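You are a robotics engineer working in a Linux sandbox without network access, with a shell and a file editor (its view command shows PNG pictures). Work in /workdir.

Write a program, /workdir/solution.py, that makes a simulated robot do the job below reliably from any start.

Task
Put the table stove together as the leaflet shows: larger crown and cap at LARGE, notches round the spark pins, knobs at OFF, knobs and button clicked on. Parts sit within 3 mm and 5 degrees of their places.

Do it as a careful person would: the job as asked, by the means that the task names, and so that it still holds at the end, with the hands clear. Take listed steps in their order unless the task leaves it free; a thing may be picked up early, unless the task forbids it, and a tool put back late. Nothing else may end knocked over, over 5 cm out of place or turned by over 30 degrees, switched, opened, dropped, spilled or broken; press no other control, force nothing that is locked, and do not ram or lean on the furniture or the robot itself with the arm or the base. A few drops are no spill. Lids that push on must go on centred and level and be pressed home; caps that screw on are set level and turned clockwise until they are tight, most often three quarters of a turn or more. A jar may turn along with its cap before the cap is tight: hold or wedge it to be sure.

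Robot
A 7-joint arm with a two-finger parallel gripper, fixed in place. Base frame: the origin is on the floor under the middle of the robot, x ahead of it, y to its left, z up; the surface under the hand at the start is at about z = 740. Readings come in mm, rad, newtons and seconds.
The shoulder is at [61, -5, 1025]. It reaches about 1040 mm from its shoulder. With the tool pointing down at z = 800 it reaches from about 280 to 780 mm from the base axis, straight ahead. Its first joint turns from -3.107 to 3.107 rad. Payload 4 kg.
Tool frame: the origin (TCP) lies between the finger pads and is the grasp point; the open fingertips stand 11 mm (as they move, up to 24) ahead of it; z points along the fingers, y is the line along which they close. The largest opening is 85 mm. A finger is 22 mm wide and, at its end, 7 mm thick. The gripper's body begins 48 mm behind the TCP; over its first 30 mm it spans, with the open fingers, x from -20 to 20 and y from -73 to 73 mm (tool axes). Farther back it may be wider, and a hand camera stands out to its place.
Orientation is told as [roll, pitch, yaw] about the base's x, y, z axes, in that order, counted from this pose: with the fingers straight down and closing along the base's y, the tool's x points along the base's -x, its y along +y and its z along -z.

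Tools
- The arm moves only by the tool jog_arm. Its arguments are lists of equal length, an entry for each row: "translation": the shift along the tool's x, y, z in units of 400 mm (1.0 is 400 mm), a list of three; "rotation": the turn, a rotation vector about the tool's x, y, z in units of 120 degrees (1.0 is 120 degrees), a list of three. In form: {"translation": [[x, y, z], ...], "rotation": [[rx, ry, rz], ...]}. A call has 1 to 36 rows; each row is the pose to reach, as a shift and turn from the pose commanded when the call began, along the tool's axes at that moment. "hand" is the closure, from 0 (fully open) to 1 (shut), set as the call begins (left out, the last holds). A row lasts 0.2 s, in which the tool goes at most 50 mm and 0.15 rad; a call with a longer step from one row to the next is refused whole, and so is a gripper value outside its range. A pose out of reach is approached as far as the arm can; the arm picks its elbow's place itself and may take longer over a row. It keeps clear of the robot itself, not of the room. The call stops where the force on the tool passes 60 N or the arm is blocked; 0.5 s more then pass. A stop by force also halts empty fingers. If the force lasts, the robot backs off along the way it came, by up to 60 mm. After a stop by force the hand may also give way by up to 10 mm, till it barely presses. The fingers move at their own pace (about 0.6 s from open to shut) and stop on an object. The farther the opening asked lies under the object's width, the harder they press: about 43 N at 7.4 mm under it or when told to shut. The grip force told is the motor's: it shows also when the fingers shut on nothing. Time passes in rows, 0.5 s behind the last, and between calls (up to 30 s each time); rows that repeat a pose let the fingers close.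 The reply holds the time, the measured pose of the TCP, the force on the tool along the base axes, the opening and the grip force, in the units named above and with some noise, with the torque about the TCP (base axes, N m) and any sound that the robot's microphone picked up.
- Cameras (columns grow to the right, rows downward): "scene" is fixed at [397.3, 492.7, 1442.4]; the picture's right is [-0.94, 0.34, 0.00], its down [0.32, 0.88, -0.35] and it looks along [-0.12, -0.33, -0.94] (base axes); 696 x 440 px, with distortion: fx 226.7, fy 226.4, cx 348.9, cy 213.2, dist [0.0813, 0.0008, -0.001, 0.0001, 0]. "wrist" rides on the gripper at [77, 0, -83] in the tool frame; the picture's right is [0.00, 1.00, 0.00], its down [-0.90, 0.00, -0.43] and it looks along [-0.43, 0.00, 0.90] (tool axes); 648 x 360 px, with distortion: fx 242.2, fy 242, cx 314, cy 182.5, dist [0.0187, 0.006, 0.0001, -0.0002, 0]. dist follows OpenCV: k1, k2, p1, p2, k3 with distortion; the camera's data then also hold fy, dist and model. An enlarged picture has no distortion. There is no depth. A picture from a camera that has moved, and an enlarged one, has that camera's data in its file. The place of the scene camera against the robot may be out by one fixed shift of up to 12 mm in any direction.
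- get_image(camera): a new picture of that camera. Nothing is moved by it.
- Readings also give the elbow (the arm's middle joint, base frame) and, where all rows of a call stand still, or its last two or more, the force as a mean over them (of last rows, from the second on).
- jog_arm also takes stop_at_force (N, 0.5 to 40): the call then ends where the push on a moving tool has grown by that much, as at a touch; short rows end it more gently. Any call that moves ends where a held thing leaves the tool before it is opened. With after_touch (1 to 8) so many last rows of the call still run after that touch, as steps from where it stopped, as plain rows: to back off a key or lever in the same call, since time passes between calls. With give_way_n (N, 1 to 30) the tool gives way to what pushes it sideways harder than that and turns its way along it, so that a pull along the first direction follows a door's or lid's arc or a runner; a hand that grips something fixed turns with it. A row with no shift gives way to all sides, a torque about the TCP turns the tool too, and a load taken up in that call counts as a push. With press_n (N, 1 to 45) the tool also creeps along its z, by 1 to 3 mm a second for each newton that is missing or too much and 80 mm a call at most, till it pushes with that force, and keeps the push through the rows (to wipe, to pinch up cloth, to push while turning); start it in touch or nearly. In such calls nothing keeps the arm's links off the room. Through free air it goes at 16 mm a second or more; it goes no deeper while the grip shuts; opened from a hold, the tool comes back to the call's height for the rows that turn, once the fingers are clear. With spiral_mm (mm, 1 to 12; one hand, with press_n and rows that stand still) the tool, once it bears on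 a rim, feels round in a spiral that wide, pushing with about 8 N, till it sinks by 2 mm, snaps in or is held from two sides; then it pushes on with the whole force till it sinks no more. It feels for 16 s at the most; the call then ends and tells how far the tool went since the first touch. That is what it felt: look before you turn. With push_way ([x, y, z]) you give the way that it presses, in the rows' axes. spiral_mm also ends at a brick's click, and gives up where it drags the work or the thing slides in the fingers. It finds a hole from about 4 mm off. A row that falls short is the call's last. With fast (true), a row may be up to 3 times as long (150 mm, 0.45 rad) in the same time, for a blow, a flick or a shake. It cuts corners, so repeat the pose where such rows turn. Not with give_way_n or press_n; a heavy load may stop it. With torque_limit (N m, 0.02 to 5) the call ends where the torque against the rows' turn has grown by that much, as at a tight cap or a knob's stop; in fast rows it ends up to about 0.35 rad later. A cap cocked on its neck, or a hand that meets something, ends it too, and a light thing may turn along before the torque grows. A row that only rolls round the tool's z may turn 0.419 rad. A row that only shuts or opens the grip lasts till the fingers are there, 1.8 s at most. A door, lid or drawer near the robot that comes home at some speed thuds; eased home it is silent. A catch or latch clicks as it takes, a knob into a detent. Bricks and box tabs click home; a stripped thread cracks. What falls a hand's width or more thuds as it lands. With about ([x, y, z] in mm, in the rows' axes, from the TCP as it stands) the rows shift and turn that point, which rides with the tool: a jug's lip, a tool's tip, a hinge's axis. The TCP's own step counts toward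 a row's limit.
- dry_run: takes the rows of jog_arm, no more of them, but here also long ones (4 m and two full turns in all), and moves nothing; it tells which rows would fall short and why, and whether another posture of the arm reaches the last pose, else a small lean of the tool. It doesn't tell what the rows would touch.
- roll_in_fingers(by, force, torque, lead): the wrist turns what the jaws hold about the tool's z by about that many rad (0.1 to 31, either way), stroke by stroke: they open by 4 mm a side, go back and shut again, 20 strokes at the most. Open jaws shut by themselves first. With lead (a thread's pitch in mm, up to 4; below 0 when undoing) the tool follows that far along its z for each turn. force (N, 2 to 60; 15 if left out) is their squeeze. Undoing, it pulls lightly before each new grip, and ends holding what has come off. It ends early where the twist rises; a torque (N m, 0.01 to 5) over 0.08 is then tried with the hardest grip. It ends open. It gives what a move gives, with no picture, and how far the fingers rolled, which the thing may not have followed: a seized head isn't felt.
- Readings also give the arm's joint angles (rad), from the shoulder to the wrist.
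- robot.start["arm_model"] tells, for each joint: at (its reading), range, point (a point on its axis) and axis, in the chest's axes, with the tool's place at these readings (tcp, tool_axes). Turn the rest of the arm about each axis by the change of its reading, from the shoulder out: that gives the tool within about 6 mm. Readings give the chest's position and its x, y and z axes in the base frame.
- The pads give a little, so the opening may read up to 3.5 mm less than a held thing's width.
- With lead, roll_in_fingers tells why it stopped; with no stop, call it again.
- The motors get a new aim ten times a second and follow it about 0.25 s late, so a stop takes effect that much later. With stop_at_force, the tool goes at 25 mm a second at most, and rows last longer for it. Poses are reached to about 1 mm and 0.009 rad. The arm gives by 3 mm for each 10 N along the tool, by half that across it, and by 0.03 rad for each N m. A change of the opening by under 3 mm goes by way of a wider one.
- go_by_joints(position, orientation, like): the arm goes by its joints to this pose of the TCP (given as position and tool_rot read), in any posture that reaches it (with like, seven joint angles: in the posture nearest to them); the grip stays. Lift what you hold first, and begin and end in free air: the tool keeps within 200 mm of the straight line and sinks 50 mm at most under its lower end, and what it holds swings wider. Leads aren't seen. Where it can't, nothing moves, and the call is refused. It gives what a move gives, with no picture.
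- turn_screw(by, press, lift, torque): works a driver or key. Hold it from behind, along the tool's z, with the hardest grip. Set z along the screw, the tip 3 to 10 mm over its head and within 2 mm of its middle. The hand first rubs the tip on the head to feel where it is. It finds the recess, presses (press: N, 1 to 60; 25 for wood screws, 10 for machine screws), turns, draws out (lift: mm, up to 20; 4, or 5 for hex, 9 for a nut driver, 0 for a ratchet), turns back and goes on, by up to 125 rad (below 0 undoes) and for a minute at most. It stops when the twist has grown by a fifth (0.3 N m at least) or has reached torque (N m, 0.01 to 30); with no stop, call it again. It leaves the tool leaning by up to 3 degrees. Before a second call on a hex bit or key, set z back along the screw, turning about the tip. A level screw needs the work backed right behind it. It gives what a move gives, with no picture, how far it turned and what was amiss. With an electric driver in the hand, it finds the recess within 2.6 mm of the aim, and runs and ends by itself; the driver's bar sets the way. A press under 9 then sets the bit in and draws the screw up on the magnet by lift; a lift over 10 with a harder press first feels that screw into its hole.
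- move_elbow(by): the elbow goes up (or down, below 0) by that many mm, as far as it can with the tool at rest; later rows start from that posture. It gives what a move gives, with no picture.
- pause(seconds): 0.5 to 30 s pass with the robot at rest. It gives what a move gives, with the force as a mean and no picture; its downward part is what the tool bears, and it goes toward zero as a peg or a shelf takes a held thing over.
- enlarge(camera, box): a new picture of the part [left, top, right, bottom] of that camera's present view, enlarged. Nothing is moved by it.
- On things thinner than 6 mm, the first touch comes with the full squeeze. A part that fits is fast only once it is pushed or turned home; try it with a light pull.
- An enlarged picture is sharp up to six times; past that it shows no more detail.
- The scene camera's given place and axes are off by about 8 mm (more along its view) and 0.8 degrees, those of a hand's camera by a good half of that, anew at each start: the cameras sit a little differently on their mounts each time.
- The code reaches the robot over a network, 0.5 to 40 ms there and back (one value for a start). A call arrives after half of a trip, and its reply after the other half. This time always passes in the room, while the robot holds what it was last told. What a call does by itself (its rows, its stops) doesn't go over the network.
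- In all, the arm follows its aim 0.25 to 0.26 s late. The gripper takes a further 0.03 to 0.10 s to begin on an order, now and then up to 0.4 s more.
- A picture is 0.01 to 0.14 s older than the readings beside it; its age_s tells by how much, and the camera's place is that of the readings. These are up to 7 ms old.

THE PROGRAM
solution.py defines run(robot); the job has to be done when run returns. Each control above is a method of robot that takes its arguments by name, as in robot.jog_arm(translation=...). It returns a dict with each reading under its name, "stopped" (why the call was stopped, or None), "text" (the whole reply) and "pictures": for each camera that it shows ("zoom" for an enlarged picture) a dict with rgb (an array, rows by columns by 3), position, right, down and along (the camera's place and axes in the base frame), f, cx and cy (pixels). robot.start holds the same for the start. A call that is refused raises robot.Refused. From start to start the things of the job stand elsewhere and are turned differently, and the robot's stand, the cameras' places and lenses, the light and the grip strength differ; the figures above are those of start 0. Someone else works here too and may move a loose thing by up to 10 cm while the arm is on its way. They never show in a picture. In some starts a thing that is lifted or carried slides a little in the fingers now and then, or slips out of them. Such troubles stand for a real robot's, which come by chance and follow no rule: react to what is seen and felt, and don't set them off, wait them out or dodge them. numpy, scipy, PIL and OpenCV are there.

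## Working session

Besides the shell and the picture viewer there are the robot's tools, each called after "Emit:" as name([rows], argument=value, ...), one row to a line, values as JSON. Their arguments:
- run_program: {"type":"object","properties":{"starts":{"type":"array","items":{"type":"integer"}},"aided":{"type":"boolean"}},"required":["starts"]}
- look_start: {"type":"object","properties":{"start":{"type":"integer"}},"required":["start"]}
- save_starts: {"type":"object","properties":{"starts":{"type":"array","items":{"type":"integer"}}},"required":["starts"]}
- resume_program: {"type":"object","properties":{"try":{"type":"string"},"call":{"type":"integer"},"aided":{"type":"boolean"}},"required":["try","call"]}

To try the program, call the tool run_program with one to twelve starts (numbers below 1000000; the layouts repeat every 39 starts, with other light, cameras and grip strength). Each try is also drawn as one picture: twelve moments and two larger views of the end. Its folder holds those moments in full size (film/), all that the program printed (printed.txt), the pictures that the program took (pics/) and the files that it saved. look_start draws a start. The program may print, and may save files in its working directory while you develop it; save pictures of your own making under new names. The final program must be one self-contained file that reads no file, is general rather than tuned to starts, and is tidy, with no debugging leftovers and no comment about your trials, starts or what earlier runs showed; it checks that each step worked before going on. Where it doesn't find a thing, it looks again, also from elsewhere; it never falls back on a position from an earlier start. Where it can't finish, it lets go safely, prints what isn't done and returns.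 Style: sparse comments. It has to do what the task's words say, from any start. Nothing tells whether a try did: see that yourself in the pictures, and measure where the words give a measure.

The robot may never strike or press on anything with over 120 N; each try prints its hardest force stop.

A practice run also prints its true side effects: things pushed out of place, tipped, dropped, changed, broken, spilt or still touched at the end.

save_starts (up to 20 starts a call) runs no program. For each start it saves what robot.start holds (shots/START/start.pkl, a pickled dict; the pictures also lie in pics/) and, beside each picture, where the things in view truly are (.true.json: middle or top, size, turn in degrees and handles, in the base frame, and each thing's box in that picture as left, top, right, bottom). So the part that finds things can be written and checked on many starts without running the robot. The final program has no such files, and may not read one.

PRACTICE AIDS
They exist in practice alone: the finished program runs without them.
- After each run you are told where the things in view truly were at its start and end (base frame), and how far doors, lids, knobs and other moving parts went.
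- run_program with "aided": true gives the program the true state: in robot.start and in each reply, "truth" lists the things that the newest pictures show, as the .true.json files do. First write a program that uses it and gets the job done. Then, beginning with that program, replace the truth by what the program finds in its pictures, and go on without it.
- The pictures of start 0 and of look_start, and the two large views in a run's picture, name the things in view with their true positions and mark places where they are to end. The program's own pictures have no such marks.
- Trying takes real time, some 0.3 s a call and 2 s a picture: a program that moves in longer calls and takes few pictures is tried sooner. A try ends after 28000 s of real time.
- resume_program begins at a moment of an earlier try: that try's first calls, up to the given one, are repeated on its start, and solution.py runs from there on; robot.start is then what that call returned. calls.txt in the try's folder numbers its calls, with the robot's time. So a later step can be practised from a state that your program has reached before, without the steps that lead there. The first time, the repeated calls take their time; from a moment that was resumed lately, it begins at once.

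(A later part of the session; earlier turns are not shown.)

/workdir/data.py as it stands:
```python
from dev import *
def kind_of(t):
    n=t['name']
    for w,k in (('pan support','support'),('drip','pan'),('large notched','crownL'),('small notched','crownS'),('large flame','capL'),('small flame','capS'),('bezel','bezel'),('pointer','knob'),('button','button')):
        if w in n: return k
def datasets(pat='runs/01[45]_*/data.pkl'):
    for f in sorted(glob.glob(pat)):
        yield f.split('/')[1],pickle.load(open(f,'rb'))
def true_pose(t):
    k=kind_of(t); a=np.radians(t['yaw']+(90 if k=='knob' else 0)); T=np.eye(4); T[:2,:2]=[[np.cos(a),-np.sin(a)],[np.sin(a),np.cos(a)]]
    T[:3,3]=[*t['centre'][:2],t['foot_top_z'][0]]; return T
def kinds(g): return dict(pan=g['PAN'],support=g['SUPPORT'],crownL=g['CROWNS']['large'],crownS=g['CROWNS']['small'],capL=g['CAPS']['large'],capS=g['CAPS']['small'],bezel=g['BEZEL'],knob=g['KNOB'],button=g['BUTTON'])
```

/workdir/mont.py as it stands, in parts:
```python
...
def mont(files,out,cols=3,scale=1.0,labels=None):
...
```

Emit:
run_program(starts=[142,143,144,145,146,147,148,149,150,151,152,153], aided=false)

```text
start 142: the program ran to its end; ended at 439 s after 302 calls; force stops 0; side effects: none; picture: runs/036_start142/film.png
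truly, at the start (base frame, mm): table stove middle [413.0, -24.0, 780.0], turned -92.0 degrees; drip pan middle [319.0, 444.0, 751.0], turned -89.0 degrees; large notched crown middle [546.0, 251.0, 754.0], turned -4.0 degrees; large flame cap middle [453.0, 260.0, 750.0], turned -129.0 degrees; square pan support middle [500.0, 424.0, 767.0], turned -89.0 degrees; knob bezel middle [367.0, 265.0, 753.0], turned -89.0 degrees; drip pan middle [311.0, -490.0, 751.0], turned -90.0 degrees; small notched crown middle [576.0, -296.0, 754.0], turned -2.0 degrees; small flame cap middle [419.0, -319.0, 750.0], turned 176.0 degrees; square pan support middle [503.0, -523.0, 766.0], turned -83.0 degrees; knob bezel middle [355.0, -310.0, 753.0], turned -90.0 degrees; pointer knob middle [278.0, 269.0, 756.0], turned -62.0 degrees; pointer knob middle [316.0, -370.0, 756.0], turned 147.0 degrees; spark button middle [256.0, -400.0, 751.0], turned 23.0 degrees; small burner tray middle [415.0, -415.0, 745.0], turned -90.0 degrees
truly, at the end (base frame, mm): table stove middle [413.0, -24.0, 780.0], turned -92.0 degrees; drip pan middle [436.0, 86.0, 802.0], turned 149.0 degrees; large notched crown middle [436.0, 86.0, 813.0], turned 177.0 degrees; large flame cap middle [435.0, 85.0, 825.0], turned 160.0 degrees; square pan support middle [436.0, 85.0, 818.0], turned -92.0 degrees; knob bezel middle [310.0, 91.0, 797.0], turned -131.0 degrees; drip pan middle [429.0, -135.0, 802.0], turned 28.0 degrees; small notched crown middle [428.0, -134.0, 813.0], turned 179.0 degrees; small flame cap middle [427.0, -133.0, 825.0], turned -166.0 degrees; square pan support middle [428.0, -135.0, 818.0], turned -2.0 degrees; knob bezel middle [301.0, -130.0, 797.0], turned -122.0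 degrees; pointer knob middle [310.0, 90.0, 813.0], turned -92.0 degrees; pointer knob middle [302.0, -130.0, 813.0], turned -92.0 degrees; spark button middle [306.0, -20.0, 805.0], turned 17.0 degrees; stove leaflet middle [733.0, -71.0, 873.0], turned -93.0 degrees
The stove is put together.

start 143: the program ran to its end; ended at 485 s after 331 calls; force stops 0; side effects: none; picture: runs/036_start143/film.png
truly, at the start (base frame, mm): table stove middle [402.0, 370.0, 780.0], turned -45.0 degrees; drip pan middle [60.0, 609.0, 751.0], turned 41.0 degrees; large notched crown middle [368.0, 762.0, 750.0], turned 59.0 degrees; large flame cap middle [244.0, 636.0, 750.0], turned 156.0 degrees; square pan support middle [151.0, 755.0, 767.0], turned -45.0 degrees; knob bezel middle [166.0, 548.0, 753.0], turned -45.0 degrees; drip pan middle [672.0, -21.0, 751.0], turned -45.0 degrees; small notched crown middle [751.0, 347.0, 750.0], turned -20.0 degrees; small flame cap middle [681.0, 260.0, 750.0], turned -64.0 degrees; square pan support middle [783.0, 123.0, 767.0], turned -45.0 degrees; knob bezel middle [576.0, 138.0, 753.0], turned -45.0 degrees; pointer knob middle [103.0, 496.0, 756.0], turned 8.0 degrees; pointer knob middle [509.0, 75.0, 756.0], turned -106.0 degrees; spark button middle [620.0, 101.0, 751.0], turned 46.0 degrees; small burner tray middle [693.0, 106.0, 745.0], turned -45.0 degrees
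truly, at the end (base frame, mm): table stove middle [402.0, 370.0, 780.0], turned -45.0 degrees; drip pan middle [338.0, 463.0, 802.0], turned 26.0 degrees; large notched crown middle [338.0, 463.0, 813.0], turned -136.0 degrees; large flame cap middle [338.0, 463.0, 825.0], turned 110.0 degrees; square pan support middle [339.0, 463.0, 818.0], turned -45.0 degrees; knob bezel middle [248.0, 374.0, 797.0], turned -81.0 degrees; drip pan middle [493.0, 306.0, 802.0], turned -50.0 degrees; small notched crown middle [493.0, 306.0, 813.0], turned -132.0 degrees; small flame cap middle [492.0, 306.0, 825.0], turned 7.0 degrees; square pan support middle [493.0, 306.0, 818.0], turned -46.0 degrees; knob bezel middle [403.0, 217.0, 797.0], turned 29.0 degrees; pointer knob middle [248.0, 374.0, 813.0], turned -45.0 degrees; pointer knob middle [403.0, 217.0, 813.0], turned -46.0 degrees; spark button middle [325.0, 295.0, 805.0], turned 79.0 degrees; stove leaflet middle [609.0, 621.0, 873.0], turned -42.0 degrees
Trying again: the large crown has moved.
The stove is put together.

start 144: the program ran to its end; ended at 403 s after 297 calls; force stops 0; side effects: none; picture: runs/036_start144/film.png
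truly, at the start (base frame, mm): table stove middle [397.0, 438.0, 780.0], turned -45.0 degrees; drip pan middle [-21.0, 667.0, 751.0], turned -98.0 degrees; large notched crown middle [285.0, 734.0, 754.0], turned 95.0 degrees; large flame cap middle [188.0, 651.0, 750.0], turned -45.0 degrees; square pan support middle [116.0, 791.0, 767.0], turned -45.0 degrees; knob bezel middle [131.0, 583.0, 753.0], turned -45.0 degrees; drip pan middle [637.0, 15.0, 751.0], turned -45.0 degrees; small notched crown middle [651.0, 298.0, 754.0], turned -70.0 degrees; small flame cap middle [608.0, 231.0, 750.0], turned -45.0 degrees; square pan support middle [748.0, 158.0, 767.0], turned -45.0 degrees; knob bezel middle [541.0, 173.0, 753.0], turned -45.0 degrees; pointer knob middle [93.0, 448.0, 752.0], turned -93.0 degrees; pointer knob middle [331.0, 209.0, 752.0], turned -146.0 degrees; spark button middle [458.0, 52.0, 747.0], turned -146.0 degrees
truly, at the end (base frame, mm): table stove middle [397.0, 438.0, 780.0], turned -45.0 degrees; drip pan middle [332.0, 530.0, 802.0], turned -94.0 degrees; large notched crown middle [332.0, 530.0, 813.0], turned -135.0 degrees; large flame cap middle [333.0, 530.0, 825.0], turned -81.0 degrees; square pan support middle [332.0, 529.0, 818.0], turned -45.0 degrees; knob bezel middle [242.0, 440.0, 797.0], turned -69.0 degrees; drip pan middle [488.0, 375.0, 802.0], turned 30.0 degrees; small notched crown middle [488.0, 375.0, 813.0], turned -135.0 degrees; small flame cap middle [487.0, 375.0, 825.0], turned 10.0 degrees; square pan support middle [488.0, 375.0, 818.0], turned -45.0 degrees; knob bezel middle [398.0, 285.0, 797.0], turned 10.0 degrees; pointer knob middle [243.0, 440.0, 813.0], turned -45.0 degrees; pointer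 knob middle [399.0, 285.0, 813.0], turned -45.0 degrees; spark button middle [321.0, 363.0, 805.0], turned -109.0 degrees; stove leaflet middle [579.0, 644.0, 873.0], turned -44.0 degrees
The stove is put together.

start 145: the program ran to its end; ended at 440 s after 314 calls; force stops 0; side effects: none; picture: runs/036_start145/film.png
truly, at the start (base frame, mm): table stove middle [452.0, 75.0, 780.0], turned -91.0 degrees; drip pan middle [361.0, 550.0, 751.0], turned -90.0 degrees; large notched crown middle [689.0, 370.0, 750.0], turned 11.0 degrees; large flame cap middle [499.0, 406.0, 750.0], turned -163.0 degrees; square pan support middle [532.0, 569.0, 766.0], turned 11.0 degrees; knob bezel middle [405.0, 370.0, 753.0], turned -90.0 degrees; drip pan middle [361.0, -390.0, 751.0], turned -90.0 degrees; small notched crown middle [667.0, -201.0, 750.0], turned -157.0 degrees; small flame cap middle [528.0, -199.0, 750.0], turned -175.0 degrees; square pan support middle [541.0, -367.0, 767.0], turned -90.0 degrees; knob bezel middle [405.0, -210.0, 753.0], turned -90.0 degrees; pointer knob middle [357.0, 449.0, 756.0], turned -27.0 degrees; pointer knob middle [314.0, -185.0, 756.0], turned 113.0 degrees; spark button middle [367.0, -303.0, 751.0], turned -145.0 degrees; small burner tray middle [465.0, -315.0, 745.0], turned -90.0 degrees
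truly, at the end (base frame, mm): table stove middle [452.0, 75.0, 780.0], turned -91.0 degrees; drip pan middle [473.0, 184.0, 802.0], turned -180.0 degrees; large notched crown middle [474.0, 184.0, 813.0], turned 179.0 degrees; large flame cap middle [474.0, 184.0, 825.0], turned 177.0 degrees; square pan support middle [473.0, 183.0, 818.0], turned -1.0 degrees; knob bezel middle [347.0, 186.0, 797.0], turned -81.0 degrees; drip pan middle [470.0, -36.0, 802.0], turned -38.0 degrees; small notched crown middle [470.0, -36.0, 813.0], turned 179.0 degrees; small flame cap middle [469.0, -36.0, 825.0], turned -96.0 degrees; square pan support middle [470.0, -36.0, 818.0], turned -91.0 degrees; knob bezel middle [343.0, -34.0, 797.0], turned -10.0 degrees; pointer knob middle [347.0, 187.0, 813.0], turned -91.0 degrees; pointer knob middle [343.0, -33.0, 813.0], turned -91.0 degrees; spark button middle [345.0, 77.0, 805.0], turned -86.0 degrees; stove leaflet middle [772.0, 81.0, 873.0], turned -86.0 degrees
Trying again: the arm was stopped on its way: stopped in row 3: the held thing left the tool; the commanded pose is now the measured one.
The stove is put together.

start 146: the program ran to its end; ended at 856 s after 501 calls; force stops 0; side effects: none; picture: runs/036_start146/film.png
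truly, at the start (base frame, mm): table stove middle [375.0, 354.0, 780.0], turned -46.0 degrees; drip pan middle [-28.0, 609.0, 751.0], turned -45.0 degrees; large notched crown middle [253.0, 645.0, 754.0], turned -170.0 degrees; large flame cap middle [188.0, 580.0, 750.0], turned -45.0 degrees; square pan support middle [116.0, 720.0, 767.0], turned -45.0 degrees; knob bezel middle [131.0, 513.0, 753.0], turned -45.0 degrees; drip pan middle [637.0, -56.0, 751.0], turned -45.0 degrees; small notched crown middle [673.0, 225.0, 754.0], turned -100.0 degrees; small flame cap middle [608.0, 160.0, 750.0], turned -45.0 degrees; square pan support middle [774.0, 65.0, 766.0], turned -51.0 degrees; knob bezel middle [541.0, 103.0, 753.0], turned -45.0 degrees; pointer knob middle [64.0, 386.0, 752.0], turned 115.0 degrees; pointer knob middle [450.0, 0.0, 752.0], turned 27.0 degrees; spark button middle [529.0, -16.0, 751.0], turned 106.0 degrees; small burner tray middle [658.0, 71.0, 745.0], turned -45.0 degrees
truly, at the end (base frame, mm): table stove middle [375.0, 354.0, 780.0], turned -46.0 degrees; drip pan middle [313.0, 448.0, 802.0], turned -162.0 degrees; large notched crown middle [313.0, 448.0, 813.0], turned -136.0 degrees; large flame cap middle [314.0, 449.0, 825.0], turned -80.0 degrees; square pan support middle [314.0, 448.0, 818.0], turned -46.0 degrees; knob bezel middle [222.0, 360.0, 797.0], turned -80.0 degrees; drip pan middle [466.0, 290.0, 802.0], turned 9.0 degrees; small notched crown middle [466.0, 289.0, 813.0], turned -136.0 degrees; small flame cap middle [465.0, 289.0, 825.0], turned -2.0 degrees; square pan support middle [466.0, 289.0, 818.0], turned -46.0 degrees; knob bezel middle [375.0, 202.0, 797.0], turned -53.0 degrees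; pointer knob middle [222.0, 359.0, 813.0], turned -46.0 degrees; pointer knob middle [375.0, 201.0, 813.0], turned -46.0 degrees; spark button middle [298.0, 280.0, 805.0], turned 109.0 degrees; stove leaflet middle [544.0, 642.0, 873.0], turned -46.0 degrees
The stove is put together.

start 147: the program ran to its end; ended at 429 s after 301 calls; force stops 0; side effects: none; picture: runs/036_start147/film.png
truly, at the start (base frame, mm): table stove middle [445.0, 36.0, 780.0], turned -88.0 degrees; drip pan middle [298.0, 515.0, 751.0], turned -104.0 degrees; large notched crown middle [535.0, 327.0, 754.0], turned 145.0 degrees; large flame cap middle [443.0, 327.0, 750.0], turned -90.0 degrees; square pan support middle [491.0, 477.0, 767.0], turned -90.0 degrees; knob bezel middle [355.0, 320.0, 753.0], turned -90.0 degrees; drip pan middle [311.0, -440.0, 751.0], turned -90.0 degrees; small notched crown middle [574.0, -242.0, 754.0], turned 133.0 degrees; small flame cap middle [443.0, -267.0, 750.0], turned -90.0 degrees; square pan support middle [491.0, -417.0, 767.0], turned -90.0 degrees; knob bezel middle [355.0, -260.0, 753.0], turned -90.0 degrees; pointer knob middle [217.0, 388.0, 752.0], turned -177.0 degrees; pointer knob middle [232.0, -193.0, 752.0], turned 72.0 degrees; spark button middle [285.0, -321.0, 751.0], turned 178.0 degrees; small burner tray middle [415.0, -365.0, 745.0], turned -90.0 degrees
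truly, at the end (base frame, mm): table stove middle [445.0, 36.0, 780.0], turned -88.0 degrees; drip pan middle [461.0, 148.0, 802.0], turned 169.0 degrees; large notched crown middle [461.0, 147.0, 813.0], turned -177.0 degrees; large flame cap middle [461.0, 147.0, 825.0], turned -126.0 degrees; square pan support middle [462.0, 146.0, 818.0], turned -88.0 degrees; knob bezel middle [334.0, 143.0, 797.0], turned -118.0 degrees; drip pan middle [468.0, -74.0, 802.0], turned 31.0 degrees; small notched crown middle [469.0, -73.0, 813.0], turned -178.0 degrees; small flame cap middle [469.0, -72.0, 825.0], turned -47.0 degrees; square pan support middle [469.0, -73.0, 818.0], turned -88.0 degrees; knob bezel middle [341.0, -78.0, 797.0], turned -58.0 degrees; pointer knob middle [335.0, 142.0, 813.0], turned -88.0 degrees; pointer knob middle [342.0, -78.0, 813.0], turned -88.0 degrees; spark button middle [338.0, 32.0, 805.0], turned -126.0 degrees; stove leaflet middle [724.0, 29.0, 873.0], turned -91.0 degrees
The stove is put together.

start 148: the program ran to its end; ended at 500 s after 348 calls; force stops 0; side effects: none; picture: runs/036_start148/film.png
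truly, at the start (base frame, mm): table stove middle [375.0, 417.0, 780.0], turned -45.0 degrees; drip pan middle [3.0, 656.0, 751.0], turned 31.0 degrees; large notched crown middle [264.0, 684.0, 754.0], turned 136.0 degrees; large flame cap middle [188.0, 651.0, 750.0], turned -45.0 degrees; square pan support middle [116.0, 791.0, 767.0], turned -45.0 degrees; knob bezel middle [131.0, 583.0, 753.0], turned -45.0 degrees; drip pan middle [637.0, 15.0, 751.0], turned -45.0 degrees; small notched crown middle [711.0, 374.0, 750.0], turned 87.0 degrees; small flame cap middle [672.0, 258.0, 750.0], turned -21.0 degrees; square pan support middle [804.0, 125.0, 766.0], turned 130.0 degrees; knob bezel middle [541.0, 173.0, 753.0], turned -45.0 degrees; pointer knob middle [11.0, 509.0, 752.0], turned -52.0 degrees; pointer knob middle [511.0, 71.0, 756.0], turned -57.0 degrees; spark button middle [595.0, 131.0, 751.0], turned 140.0 degrees; small burner tray middle [657.0, 141.0, 745.0], turned -45.0 degrees; stove leaflet middle [573.0, 624.0, 873.0], turned -51.0 degrees
truly, at the end (base frame, mm): table stove middle [375.0, 417.0, 780.0], turned -45.0 degrees; drip pan middle [311.0, 509.0, 802.0], turned 0.0 degrees; large notched crown middle [312.0, 509.0, 813.0], turned -135.0 degrees; large flame cap middle [313.0, 509.0, 825.0], turned -80.0 degrees; square pan support middle [312.0, 509.0, 818.0], turned -45.0 degrees; knob bezel middle [222.0, 419.0, 797.0], turned -40.0 degrees; drip pan middle [468.0, 354.0, 802.0], turned 51.0 degrees; small notched crown middle [467.0, 353.0, 813.0], turned -134.0 degrees; small flame cap middle [468.0, 353.0, 825.0], turned -141.0 degrees; square pan support middle [467.0, 353.0, 818.0], turned -135.0 degrees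; knob bezel middle [377.0, 263.0, 797.0], turned 12.0 degrees; pointer knob middle [221.0, 419.0, 813.0], turned -45.0 degrees; pointer knob middle [377.0, 264.0, 813.0], turned -45.0 degrees; spark button middle [299.0, 342.0, 805.0], turned -176.0 degrees; stove leaflet middle [573.0, 624.0, 873.0], turned -51.0 degrees
Trying again: the arm was stopped on its way: stopped in row 9: the held thing left the tool; the commanded pose is now the measured one.
The stove is put together.

start 149: the program ran to its end; ended at 463 s after 327 calls; force stops 0; side effects: none; picture: runs/036_start149/film.png
truly, at the start (base frame, mm): table stove middle [560.0, 130.0, 780.0], turned -90.0 degrees; drip pan middle [476.0, 583.0, 751.0], turned -92.0 degrees; large notched crown middle [672.0, 429.0, 754.0], turned 86.0 degrees; large flame cap middle [593.0, 427.0, 750.0], turned -90.0 degrees; square pan support middle [641.0, 577.0, 767.0], turned -90.0 degrees; knob bezel middle [505.0, 420.0, 753.0], turned -90.0 degrees; drip pan middle [461.0, -340.0, 751.0], turned -90.0 degrees; small notched crown middle [782.0, -209.0, 750.0], turned -4.0 degrees; small flame cap middle [593.0, -167.0, 750.0], turned -90.0 degrees; square pan support middle [630.0, -359.0, 766.0], turned -91.0 degrees; knob bezel middle [505.0, -160.0, 753.0], turned -90.0 degrees; pointer knob middle [373.0, 263.0, 752.0], turned -42.0 degrees; pointer knob middle [420.0, -135.0, 756.0], turned 80.0 degrees; spark button middle [450.0, -206.0, 751.0], turned -3.0 degrees
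truly, at the end (base frame, mm): table stove middle [560.0, 130.0, 780.0], turned -90.0 degrees; drip pan middle [580.0, 239.0, 802.0], turned -112.0 degrees; large notched crown middle [580.0, 240.0, 813.0], turned -180.0 degrees; large flame cap middle [580.0, 239.0, 825.0], turned -122.0 degrees; square pan support middle [580.0, 241.0, 818.0], turned -90.0 degrees; knob bezel middle [453.0, 239.0, 797.0], turned -110.0 degrees; drip pan middle [580.0, 20.0, 802.0], turned -161.0 degrees; small notched crown middle [580.0, 20.0, 813.0], turned -180.0 degrees; small flame cap middle [579.0, 19.0, 825.0], turned -39.0 degrees; square pan support middle [581.0, 20.0, 818.0], turned -90.0 degrees; knob bezel middle [453.0, 20.0, 797.0], turned -90.0 degrees; pointer knob middle [453.0, 240.0, 813.0], turned -90.0 degrees; pointer knob middle [453.0, 20.0, 813.0], turned -90.0 degrees; spark button middle [453.0, 130.0, 805.0], turned 36.0 degrees
The stove is put together.

start 150: the program ran to its end; ended at 442 s after 318 calls; force stops 0; side effects: none; picture: runs/036_start150/film.png
truly, at the start (base frame, mm): table stove middle [339.0, 382.0, 780.0], turned -45.0 degrees; drip pan middle [-19.0, 607.0, 751.0], turned -90.0 degrees; large notched crown middle [237.0, 705.0, 754.0], turned -139.0 degrees; large flame cap middle [153.0, 613.0, 750.0], turned -48.0 degrees; square pan support middle [88.0, 757.0, 767.0], turned -48.0 degrees; knob bezel middle [92.0, 549.0, 753.0], turned -48.0 degrees; drip pan middle [602.0, -21.0, 751.0], turned -45.0 degrees; small notched crown middle [688.0, 325.0, 750.0], turned 165.0 degrees; small flame cap middle [588.0, 193.0, 750.0], turned 24.0 degrees; square pan support middle [713.0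, 123.0, 767.0], turned -45.0 degrees; knob bezel middle [506.0, 138.0, 753.0], turned -45.0 degrees; pointer knob middle [74.0, 388.0, 752.0], turned 179.0 degrees; pointer knob middle [447.0, 115.0, 756.0], turned 103.0 degrees; spark button middle [499.0, 64.0, 751.0], turned 133.0 degrees; small burner tray middle [622.0, 106.0, 745.0], turned -45.0 degrees
truly, at the end (base frame, mm): table stove middle [339.0, 382.0, 780.0], turned -45.0 degrees; drip pan middle [276.0, 473.0, 802.0], turned -95.0 degrees; large notched crown middle [276.0, 473.0, 813.0], turned -135.0 degrees; large flame cap middle [276.0, 472.0, 825.0], turned -83.0 degrees; square pan support middle [276.0, 473.0, 818.0], turned -45.0 degrees; knob bezel middle [342.0, 229.0, 797.0], turned -54.0 degrees; drip pan middle [431.0, 317.0, 802.0], turned 29.0 degrees; small notched crown middle [431.0, 318.0, 813.0], turned -135.0 degrees; small flame cap middle [431.0, 317.0, 825.0], turned 85.0 degrees; square pan support middle [432.0, 319.0, 818.0], turned -45.0 degrees; knob bezel middle [186.0, 384.0, 797.0], turned 41.0 degrees; pointer knob middle [186.0, 384.0, 813.0], turned -45.0 degrees; pointer knob middle [342.0, 228.0, 813.0], turned -45.0 degrees; spark button middle [264.0, 306.0, 805.0], turned -179.0 degrees; stove leaflet middle [544.0, 583.0, 873.0], turned -42.0 degrees
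Trying again: something is in the way at the drip pan.
The stove is put together.

start 151: the program ran to its end; ended at 527 s after 357 calls; force stops 0; side effects: none; picture: runs/036_start151/film.png
truly, at the start (base frame, mm): table stove middle [460.0, -20.0, 780.0], turned -90.0 degrees; drip pan middle [353.0, 466.0, 751.0], turned 150.0 degrees; large notched crown middle [693.0, 243.0, 750.0], turned 32.0 degrees; large flame cap middle [586.0, 258.0, 750.0], turned 121.0 degrees; square pan support middle [541.0, 427.0, 767.0], turned -90.0 degrees; knob bezel middle [405.0, 270.0, 753.0], turned -90.0 degrees; drip pan middle [371.0, -487.0, 751.0], turned -91.0 degrees; small notched crown middle [591.0, -289.0, 754.0], turned -31.0 degrees; small flame cap middle [506.0, -317.0, 750.0], turned -91.0 degrees; square pan support middle [546.0, -558.0, 766.0], turned 17.0 degrees; knob bezel middle [418.0, -308.0, 753.0], turned -91.0 degrees; pointer knob middle [420.0, 330.0, 756.0], turned 2.0 degrees; pointer knob middle [270.0, -320.0, 752.0], turned 141.0 degrees; spark button middle [273.0, -479.0, 747.0], turned -6.0 degrees
truly, at the end (base frame, mm): table stove middle [460.0, -20.0, 780.0], turned -90.0 degrees; drip pan middle [480.0, 89.0, 802.0], turned 40.0 degrees; large notched crown middle [480.0, 90.0, 813.0], turned 180.0 degrees; large flame cap middle [482.0, 90.0, 828.0], turned 67.0 degrees; square pan support middle [480.0, 89.0, 818.0], turned -90.0 degrees; knob bezel middle [353.0, 90.0, 797.0], turned -119.0 degrees; drip pan middle [481.0, -130.0, 802.0], turned -38.0 degrees; small notched crown middle [481.0, -130.0, 813.0], turned 179.0 degrees; small flame cap middle [481.0, -129.0, 825.0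], turned -60.0 degrees; square pan support middle [480.0, -130.0, 818.0], turned 0.0 degrees; knob bezel middle [353.0, -129.0, 797.0], turned -110.0 degrees; pointer knob middle [353.0, 90.0, 813.0], turned -90.0 degrees; pointer knob middle [353.0, -130.0, 813.0], turned -90.0 degrees; spark button middle [353.0, -20.0, 805.0], turned 7.0 degrees; stove leaflet middle [738.0, -30.0, 873.0], turned -90.0 degrees
Trying again: the large cap slipped out of the fingers.
Trying again: the large cap is not between the fingers.
The stove is put together.

start 152: the program ran to its end; ended at 436 s after 315 calls; force stops 0; side effects: none; picture: runs/036_start152/film.png
truly, at the start (base frame, mm): table stove middle [293.0, 411.0, 780.0], turned -46.0 degrees; drip pan middle [-77.0, 658.0, 751.0], turned 43.0 degrees; large notched crown middle [211.0, 726.0, 754.0], turned 44.0 degrees; large flame cap middle [134.0, 673.0, 750.0], turned 116.0 degrees; square pan support middle [45.0, 791.0, 767.0], turned -45.0 degrees; knob bezel middle [60.0, 583.0, 753.0], turned -45.0 degrees; drip pan middle [549.0, 23.0, 751.0], turned 11.0 degrees; small notched crown middle [588.0, 322.0, 754.0], turned 16.0 degrees; small flame cap middle [537.0, 231.0, 750.0], turned -45.0 degrees; square pan support middle [677.0, 158.0, 767.0], turned -45.0 degrees; knob bezel middle [470.0, 173.0, 753.0], turned -45.0 degrees; pointer knob middle [-23.0, 470.0, 752.0], turned -55.0 degrees; pointer knob middle [394.0, 130.0, 756.0], turned -141.0 degrees; spark button middle [382.0, 52.0, 747.0], turned -156.0 degrees; small burner tray middle [587.0, 141.0, 745.0], turned -45.0 degrees
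truly, at the end (base frame, mm): table stove middle [293.0, 411.0, 780.0], turned -46.0 degrees; drip pan middle [229.0, 504.0, 802.0], turned -1.0 degrees; large notched crown middle [229.0, 505.0, 813.0], turned -135.0 degrees; large flame cap middle [228.0, 504.0, 825.0], turned 90.0 degrees; square pan support middle [230.0, 503.0, 818.0], turned -45.0 degrees; knob bezel middle [138.0, 415.0, 797.0], turned -100.0 degrees; drip pan middle [383.0, 347.0, 802.0], turned 57.0 degrees; small notched crown middle [383.0, 347.0, 813.0], turned -135.0 degrees; small flame cap middle [382.0, 347.0, 825.0], turned 9.0 degrees; square pan support middle [383.0, 347.0, 818.0], turned -45.0 degrees; knob bezel middle [293.0, 258.0, 797.0], turned -19.0 degrees; pointer knob middle [139.0, 415.0, 813.0], turned -46.0 degrees; pointer knob middle [293.0, 258.0, 813.0], turned -46.0 degrees; spark button middle [216.0, 337.0, 805.0], turned -112.0 degrees
Trying again: the drip pan is not between the fingers.
The stove is put together.

start 153: the program ran to its end; ended at 426 s after 296 calls; force stops 0; side effects: none; picture: runs/036_start153/film.png
truly, at the start (base frame, mm): table stove middle [315.0, 440.0, 780.0], turned -45.0 degrees; drip pan middle [-63.0, 715.0, 751.0], turned -45.0 degrees; large notched crown middle [235.0, 780.0, 754.0], turned -31.0 degrees; large flame cap middle [153.0, 686.0, 750.0], turned -45.0 degrees; square pan support middle [81.0, 826.0, 767.0], turned -45.0 degrees; knob bezel middle [95.0, 619.0, 753.0], turned -45.0 degrees; drip pan middle [593.0, 53.0, 751.0], turned -46.0 degrees; small notched crown middle [659.0, 442.0, 750.0], turned -125.0 degrees; small flame cap middle [581.0, 264.0, 750.0],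 turned 68.0 degrees; square pan support middle [706.0, 195.0, 767.0], turned -46.0 degrees; knob bezel middle [499.0, 212.0, 753.0], turned -46.0 degrees; pointer knob middle [-24.0, 532.0, 752.0], turned 104.0 degrees; pointer knob middle [447.0, 146.0, 756.0], turned 45.0 degrees; spark button middle [555.0, 188.0, 751.0], turned -143.0 degrees; small burner tray middle [615.0, 179.0, 745.0], turned -46.0 degrees
truly, at the end (base frame, mm): table stove middle [315.0, 440.0, 780.0], turned -45.0 degrees; drip pan middle [251.0, 532.0, 802.0], turned -91.0 degrees; large notched crown middle [251.0, 532.0, 813.0], turned -135.0 degrees; large flame cap middle [252.0, 532.0, 825.0], turned -71.0 degrees; square pan support middle [252.0, 532.0, 818.0], turned -45.0 degrees; knob bezel middle [161.0, 443.0, 797.0], turned -99.0 degrees; drip pan middle [406.0, 376.0, 802.0], turned 37.0 degrees; small notched crown middle [407.0, 375.0, 813.0], turned -135.0 degrees; small flame cap middle [406.0, 374.0, 825.0], turned 114.0 degrees; square pan support middle [407.0, 376.0, 818.0], turned -45.0 degrees; knob bezel middle [317.0, 286.0, 797.0], turned 49.0 degrees; pointer knob middle [161.0, 443.0, 813.0], turned -45.0 degrees; pointer knob middle [316.0, 286.0, 813.0], turned -45.0 degrees; spark button middle [239.0, 364.0, 805.0], turned -67.0 degrees
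The stove is put together.
```

```bash
cd /workdir; ls runs/036_start151 runs/036_start151/film; ls runs/036_start151/pics | wc -l; sed -n 95,175p runs/036_start151/calls.txt | cut -c1-170
```

```text
runs/036_start151:
calls.txt
film
film.png
pics
printed.txt
solution.py

runs/036_start151/film:
00_0s.png
01_24s.png
02_51s.png
03_78s.png
04_105s.png
05_144s.png
06_180s.png
07_229s.png
08_283s.png
09_353s.png
10_443s.png
11_527s.png
250
95 147.5 s enlarge
96 148.5 s jog_arm
97 151.0 s jog_arm
98 152.5 s jog_arm
99 152.5 s enlarge
100 153.5 s jog_arm
101 160.8 s jog_arm
102 162.5 s jog_arm
103 162.5 s enlarge
104 163.5 s jog_arm
105 166.1 s jog_arm
106 166.1 s enlarge
107 168.7 s jog_arm
108 170.2 s jog_arm
109 171.3 s jog_arm
110 171.4 s enlarge
111 174.3 s jog_arm
112 174.3 s enlarge
113 176.0 s jog_arm
114 180.3 s jog_arm
115 181.6 s jog_arm
116 181.6 s enlarge
117 182.6 s jog_arm
118 185.1 s jog_arm
119 186.6 s jog_arm
120 186.7 s enlarge
121 187.8 s jog_arm
122 192.8 s jog_arm
123 194.8 s jog_arm
124 194.8 s enlarge
125 195.7 s jog_arm
126 198.9 s jog_arm
127 200.4 s jog_arm
128 201.7 s jog_arm
129 201.8 s enlarge
130 205.1 s jog_arm
131 205.1 s enlarge
132 206.8 s jog_arm
133 209.3 s jog_arm
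134 209.3 s enlarge
135 210.3 s jog_arm
136 212.8 s jog_arm
137 214.5 s jog_arm
138 214.5 s enlarge
139 215.5 s jog_arm
140 216.5 s jog_arm
141 219.4 s jog_arm
142 219.4 s get_image
143 220.9 s enlarge
144 222.4 s jog_arm
145 222.4 s enlarge
146 224.2 s jog_arm
147 228.8 s jog_arm
148 228.8 s enlarge
149 229.8 s jog_arm
150 232.3 s jog_arm
151 233.8 s jog_arm
152 233.8 s enlarge
153 235.4 s jog_arm
154 236.3 s jog_arm
155 241.0 s jog_arm
156 241.0 s get_image
157 242.4 s enlarge
158 244.0 s jog_arm
159 244.0 s enlarge
160 245.4 s jog_arm
161 247.7 s jog_arm
162 247.7 s enlarge
163 248.7 s jog_arm
164 251.2 s jog_arm
165 252.9 s jog_arm
166 252.9 s enlarge
167 253.9 s jog_arm
168 257.2 s jog_arm
169 257.2 s enlarge
170 258.2 s jog_arm
171 261.2 s jog_arm
172 261.2 s enlarge
173 263.3 s jog_arm
174 264.2 s jog_arm
175 266.6 s jog_arm
```

View /workdir/runs/036_start151/film.png

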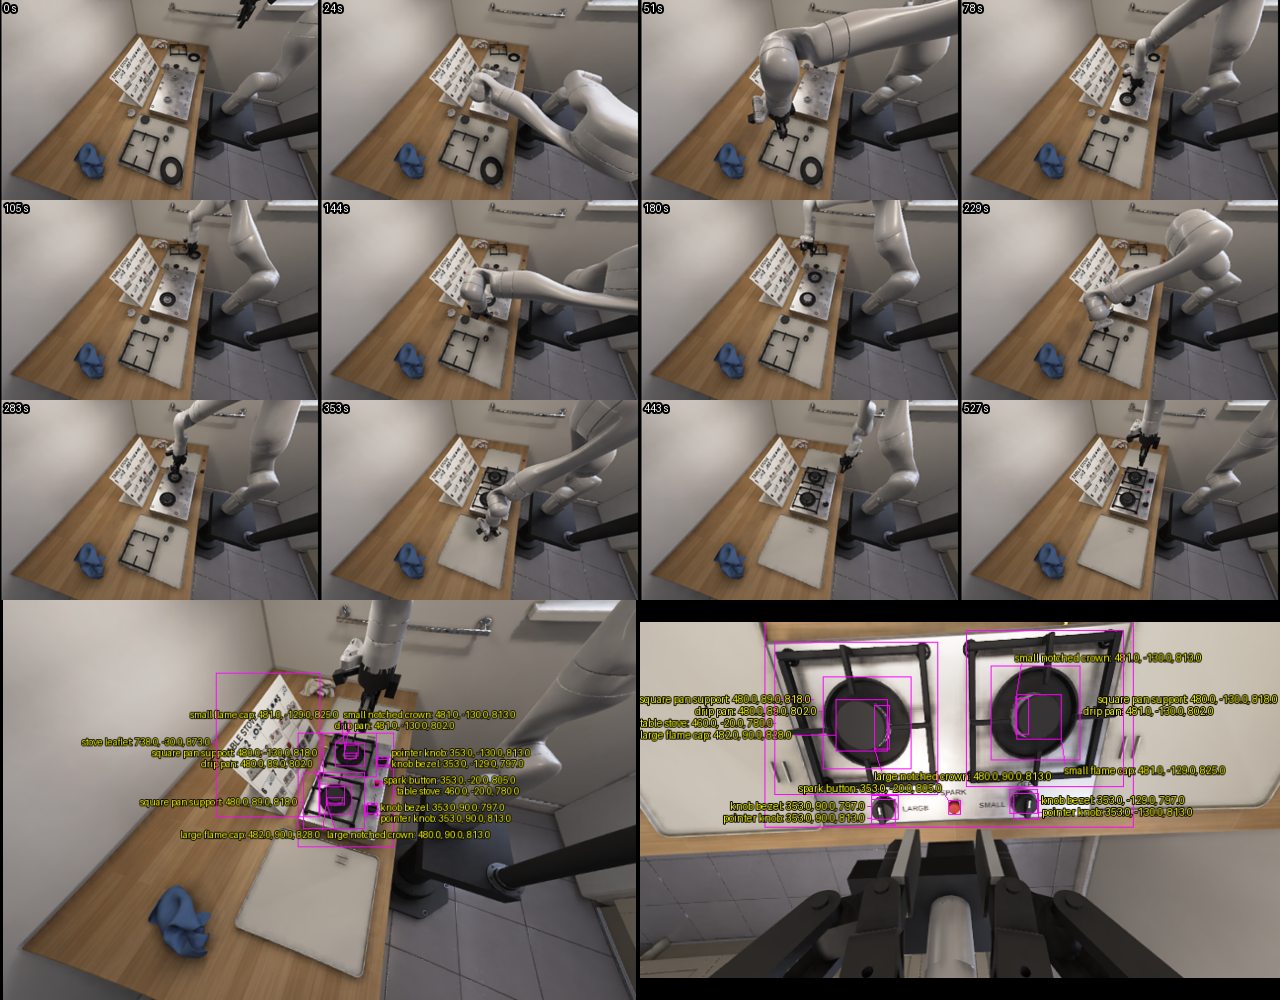

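```bash
cd /workdir; ls runs/036_start151/pics | grep png | sed -n 45,125p | tr '\n' ' '; cat mont.py; grep -nE "enlarge|get_image" runs/036_start151/calls.txt | awk '{print NR": "$1}' | sed -n 50,125p | tr '\n' ' '
```

```text
110_zoom.png 115_zoom.png 120_zoom.png 125_zoom.png 128_zoom.png 133_zoom.png 135_zoom.png 140_zoom.png 144_zoom.png 149_zoom.png 154_zoom.png 157_zoom.png 160_zoom.png 164_zoom.png 169_wrist.png 170_zoom.png 172_zoom.png 176_zoom.png 180_zoom.png 185_wrist.png 186_zoom.png 188_zoom.png 191_zoom.png 195_zoom.png 199_zoom.png 202_zoom.png 208_zoom.png 210_zoom.png 213_zoom.png 217_zoom.png 221_zoom.png 226_zoom.png 229_zoom.png 233_zoom.png 237_zoom.png 240_zoom.png 246_zoom.png 249_zoom.png 252_zoom.png 256_zoom.png 261_zoom.png 266_zoom.png 268_zoom.png 271_zoom.png 276_zoom.png 279_zoom.png 282_zoom.png 287_zoom.png 290_zoom.png 293_zoom.png 297_zoom.png 300_zoom.png 303_zoom.png 309_zoom.png 312_zoom.png 315_zoom.png 319_zoom.png 323_zoom.png 326_zoom.png 332_zoom.png 334_zoom.png 337_zoom.png 342_zoom.png 346_zoom.png 349_zoom.png 355_zoom.png 358_zoom.png 360_zoom.png 363_zoom.png 366_zoom.png 370_zoom.png 375_zoom.png 378_zoom.png 384_zoom.png 386_zoom.png 388_zoom.png 390_zoom.png 392_zoom.png 395_zoom.png 397_zoom.png 399_zoom.png import sys,cv2,numpy as np
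def mont(files,out,cols=3,scale=1.0,labels=None):
    ims=[cv2.imread(f) if isinstance(f,str) else f for f in files]
    ims=[cv2.resize(i,None,fx=scale,fy=scale,interpolation=cv2.INTER_CUBIC if scale>1 else cv2.INTER_AREA) for i in ims]
    h=max(i.shape[0] for i in ims); w=max(i.shape[1] for i in ims)
    rows=(len(ims)+cols-1)//cols
    M=np.zeros((rows*h,cols*w,3),np.uint8)
    for k,i in enumerate(ims):
        if i.ndim==2: i=cv2.cvtColor(i,cv2.COLOR_GRAY2BGR)
        y,x=k//cols*h,k%cols*w
        M[y:y+i.shape[0],x:x+i.shape[1]]=i
        if labels: cv2.putText(M,str(labels[k]),(x+4,y+16),0,0.5,(0,255,255),1)
    cv2.imwrite(out,M)
if __name__=='__main__':
    mont(sys.argv[4:],sys.argv[1],int(sys.argv[2]),float(sys.argv[3]),[f.split('/')[-1][:-4] for f in sys.argv[4:]])
50: 116:116 51: 120:120 52: 124:124 53: 129:129 54: 131:131 55: 134:134 56: 138:138 57: 142:142 58: 143:143 59: 145:145 60: 148:148 61: 152:152 62: 156:156 63: 157:157 64: 159:159 65: 162:162 66: 166:166 67: 169:169 68: 172:172 69: 177:177 70: 179:179 71: 182:182 72: 186:186 73: 189:189 74: 194:194 75: 197:197 76: 200:200 77: 204:204 78: 207:207 79: 212:212 80: 215:215 81: 218:218 82: 222:222 83: 226:226 84: 231:231 85: 233:233 86: 236:236 87: 240:240 88: 243:243 89: 246:246 90: 251:251 91: 253:253 92: 256:256 93: 260:260 94: 263:263 95: 266:266 96: 271:271 97: 274:274 98: 277:277 99: 281:281 100: 284:284 101: 287:287 102: 293:293 103: 295:295 104: 298:298 105: 302:302 106: 306:306 107: 309:309 108: 315:315 109: 317:317 110: 319:319 111: 322:322 112: 325:325 113: 329:329 114: 333:333 115: 336:336 116: 342:342 117: 344:344 118: 346:346 119: 348:348 120: 350:350 121: 352:352 122: 354:354 123: 356:356 
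```

```bash
cd /workdir; P=runs/036_start151/pics; python3 mont.py v/a.png 4 0.5 $P/{157,160,164,170,172,176,180,186,188,191,195,199,202,384,386,388}_zoom.png; cat $P/202_zoom.json | head -c 600; sed -n 156,178p runs/036_start151/calls.txt | tr '\n' ';'
```

```text
{"position": [556.6, 104.0, 932.1], "right": [0.1797, -0.9838, -0.0023], "down": [-0.9043, -0.1661, 0.3935], "along": [-0.3875, -0.0686, -0.9193], "f": 686.9, "cx": 333.8, "cy": 46.8, "age_s": 0.098}156 241.0 s get_image;157 242.4 s enlarge;158 244.0 s jog_arm;159 244.0 s enlarge;160 245.4 s jog_arm;161 247.7 s jog_arm;162 247.7 s enlarge;163 248.7 s jog_arm;164 251.2 s jog_arm;165 252.9 s jog_arm;166 252.9 s enlarge;167 253.9 s jog_arm;168 257.2 s jog_arm;169 257.2 s enlarge;170 258.2 s jog_arm;171 261.2 s jog_arm;172 261.2 s enlarge;173 263.3 s jog_arm;174 264.2 s jog_arm;175 266.6 s jog_arm;176 267.7 s jog_arm;177 267.7 s enlarge;178 270.9 s jog_arm;
```

View /workdir/v/a.png

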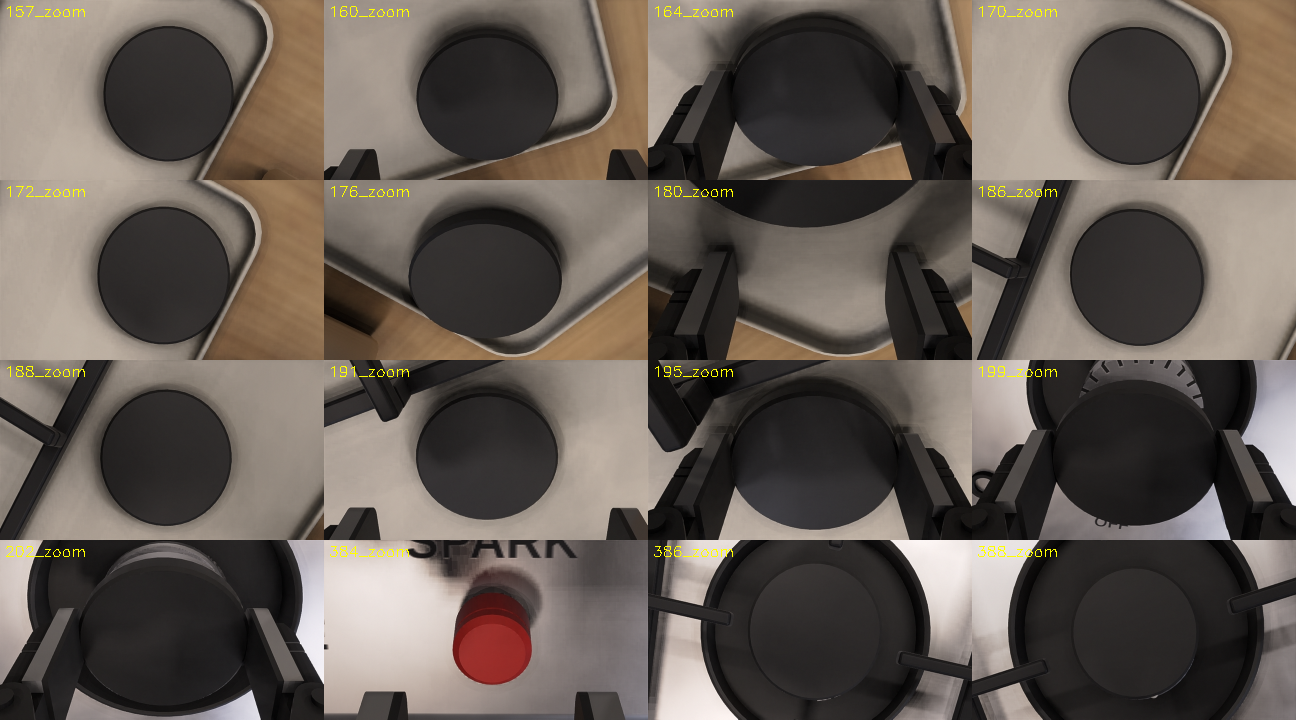

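```bash
cd /workdir; cat rp.py; P=runs/036_start151/pics; python3 - <<'E'
import cv2,numpy as np
from mont import mont
P='runs/036_start151/pics/'
ims=[]
for n in (199,202,208,386):
    im=cv2.imread(f'{P}{n}_zoom.png').astype(np.float32)/255
    ims.append((im**0.55*255).astype(np.uint8))
mont(ims,'v/a.png',2,labels=[199,202,208,386])
E
```

```text
"""replay helpers: pictures of a run by call number"""
from data import *
import re
load('a_arm','b_view','c_stove','d_parts','e_world')
K={k.name:k for k in KINDS}
def pics(run):
    calls=[int(l.split()[0]) for l in open(f'runs/{run}/calls.txt') if l.split()[-1] in('get_image','enlarge')]
    fs=sorted((f for f in glob.glob(f'runs/{run}/pics/*.png') if not os.path.basename(f).startswith('000')),key=lambda f:int(os.path.basename(f).split('_')[0]))
    assert len(fs)==len(calls),(len(fs),len(calls))
    return dict(zip(calls,fs))
def view(f,opening=85,mount=np.zeros(6)):
    p=picfile(f); v=View(p,mount,np.eye(4),opening)
    it=shift(77,0,-83); it[:3,:3]=np.array([[0,1,0],[-.9026,0,-.4305],[-.4305,0,.9026]]).T
    return View(p,mount,v.given@np.linalg.inv(it),opening)
def entries(run,who,name):
    for l in open(f'runs/{run}/log.txt'):
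        m=re.match(r'(\d+) (\S+) (.*) score (\S+) .*\] \[(.*)\] lean (\S+) TRUE d=\[(.*)\]',l)
        if m and m[2]==who and m[3]==name:
            yield int(m[1]),float(m[4]),np.array(m[5].split(),float),np.array(m[7].split(),float)
def mount_of(run):
    f=f'runs/{run}/mount.npy'
    if not os.path.exists(f):
        P=pics(run); cs=sorted(P); vs=[view(P[c]) for c in cs[1:9]]
        middle=SHOULDER*[1,1,0]+carry(turn(z=.45),[470,0,794.6])
        st=stove_from_rings(ring_places(vs[0],middle))[0]
        m,st=calibrate(vs[1:],st); np.save(f,np.r_[m,st.ravel()])
    return np.load(f)[:6]
def all_entries(run):
    for l in open(f'runs/{run}/log.txt'):
        m=re.match(r'(\d+) (\S+) (.*) score (\S+) .*\] \[(.*)\] lean (\S+) TRUE d=\[(.*)\]',l)
        if m: yield int(m[1]),m[2],m[3],float(m[4]),np.array(m[5].split(),float),np.array(m[7].split(),float)
```

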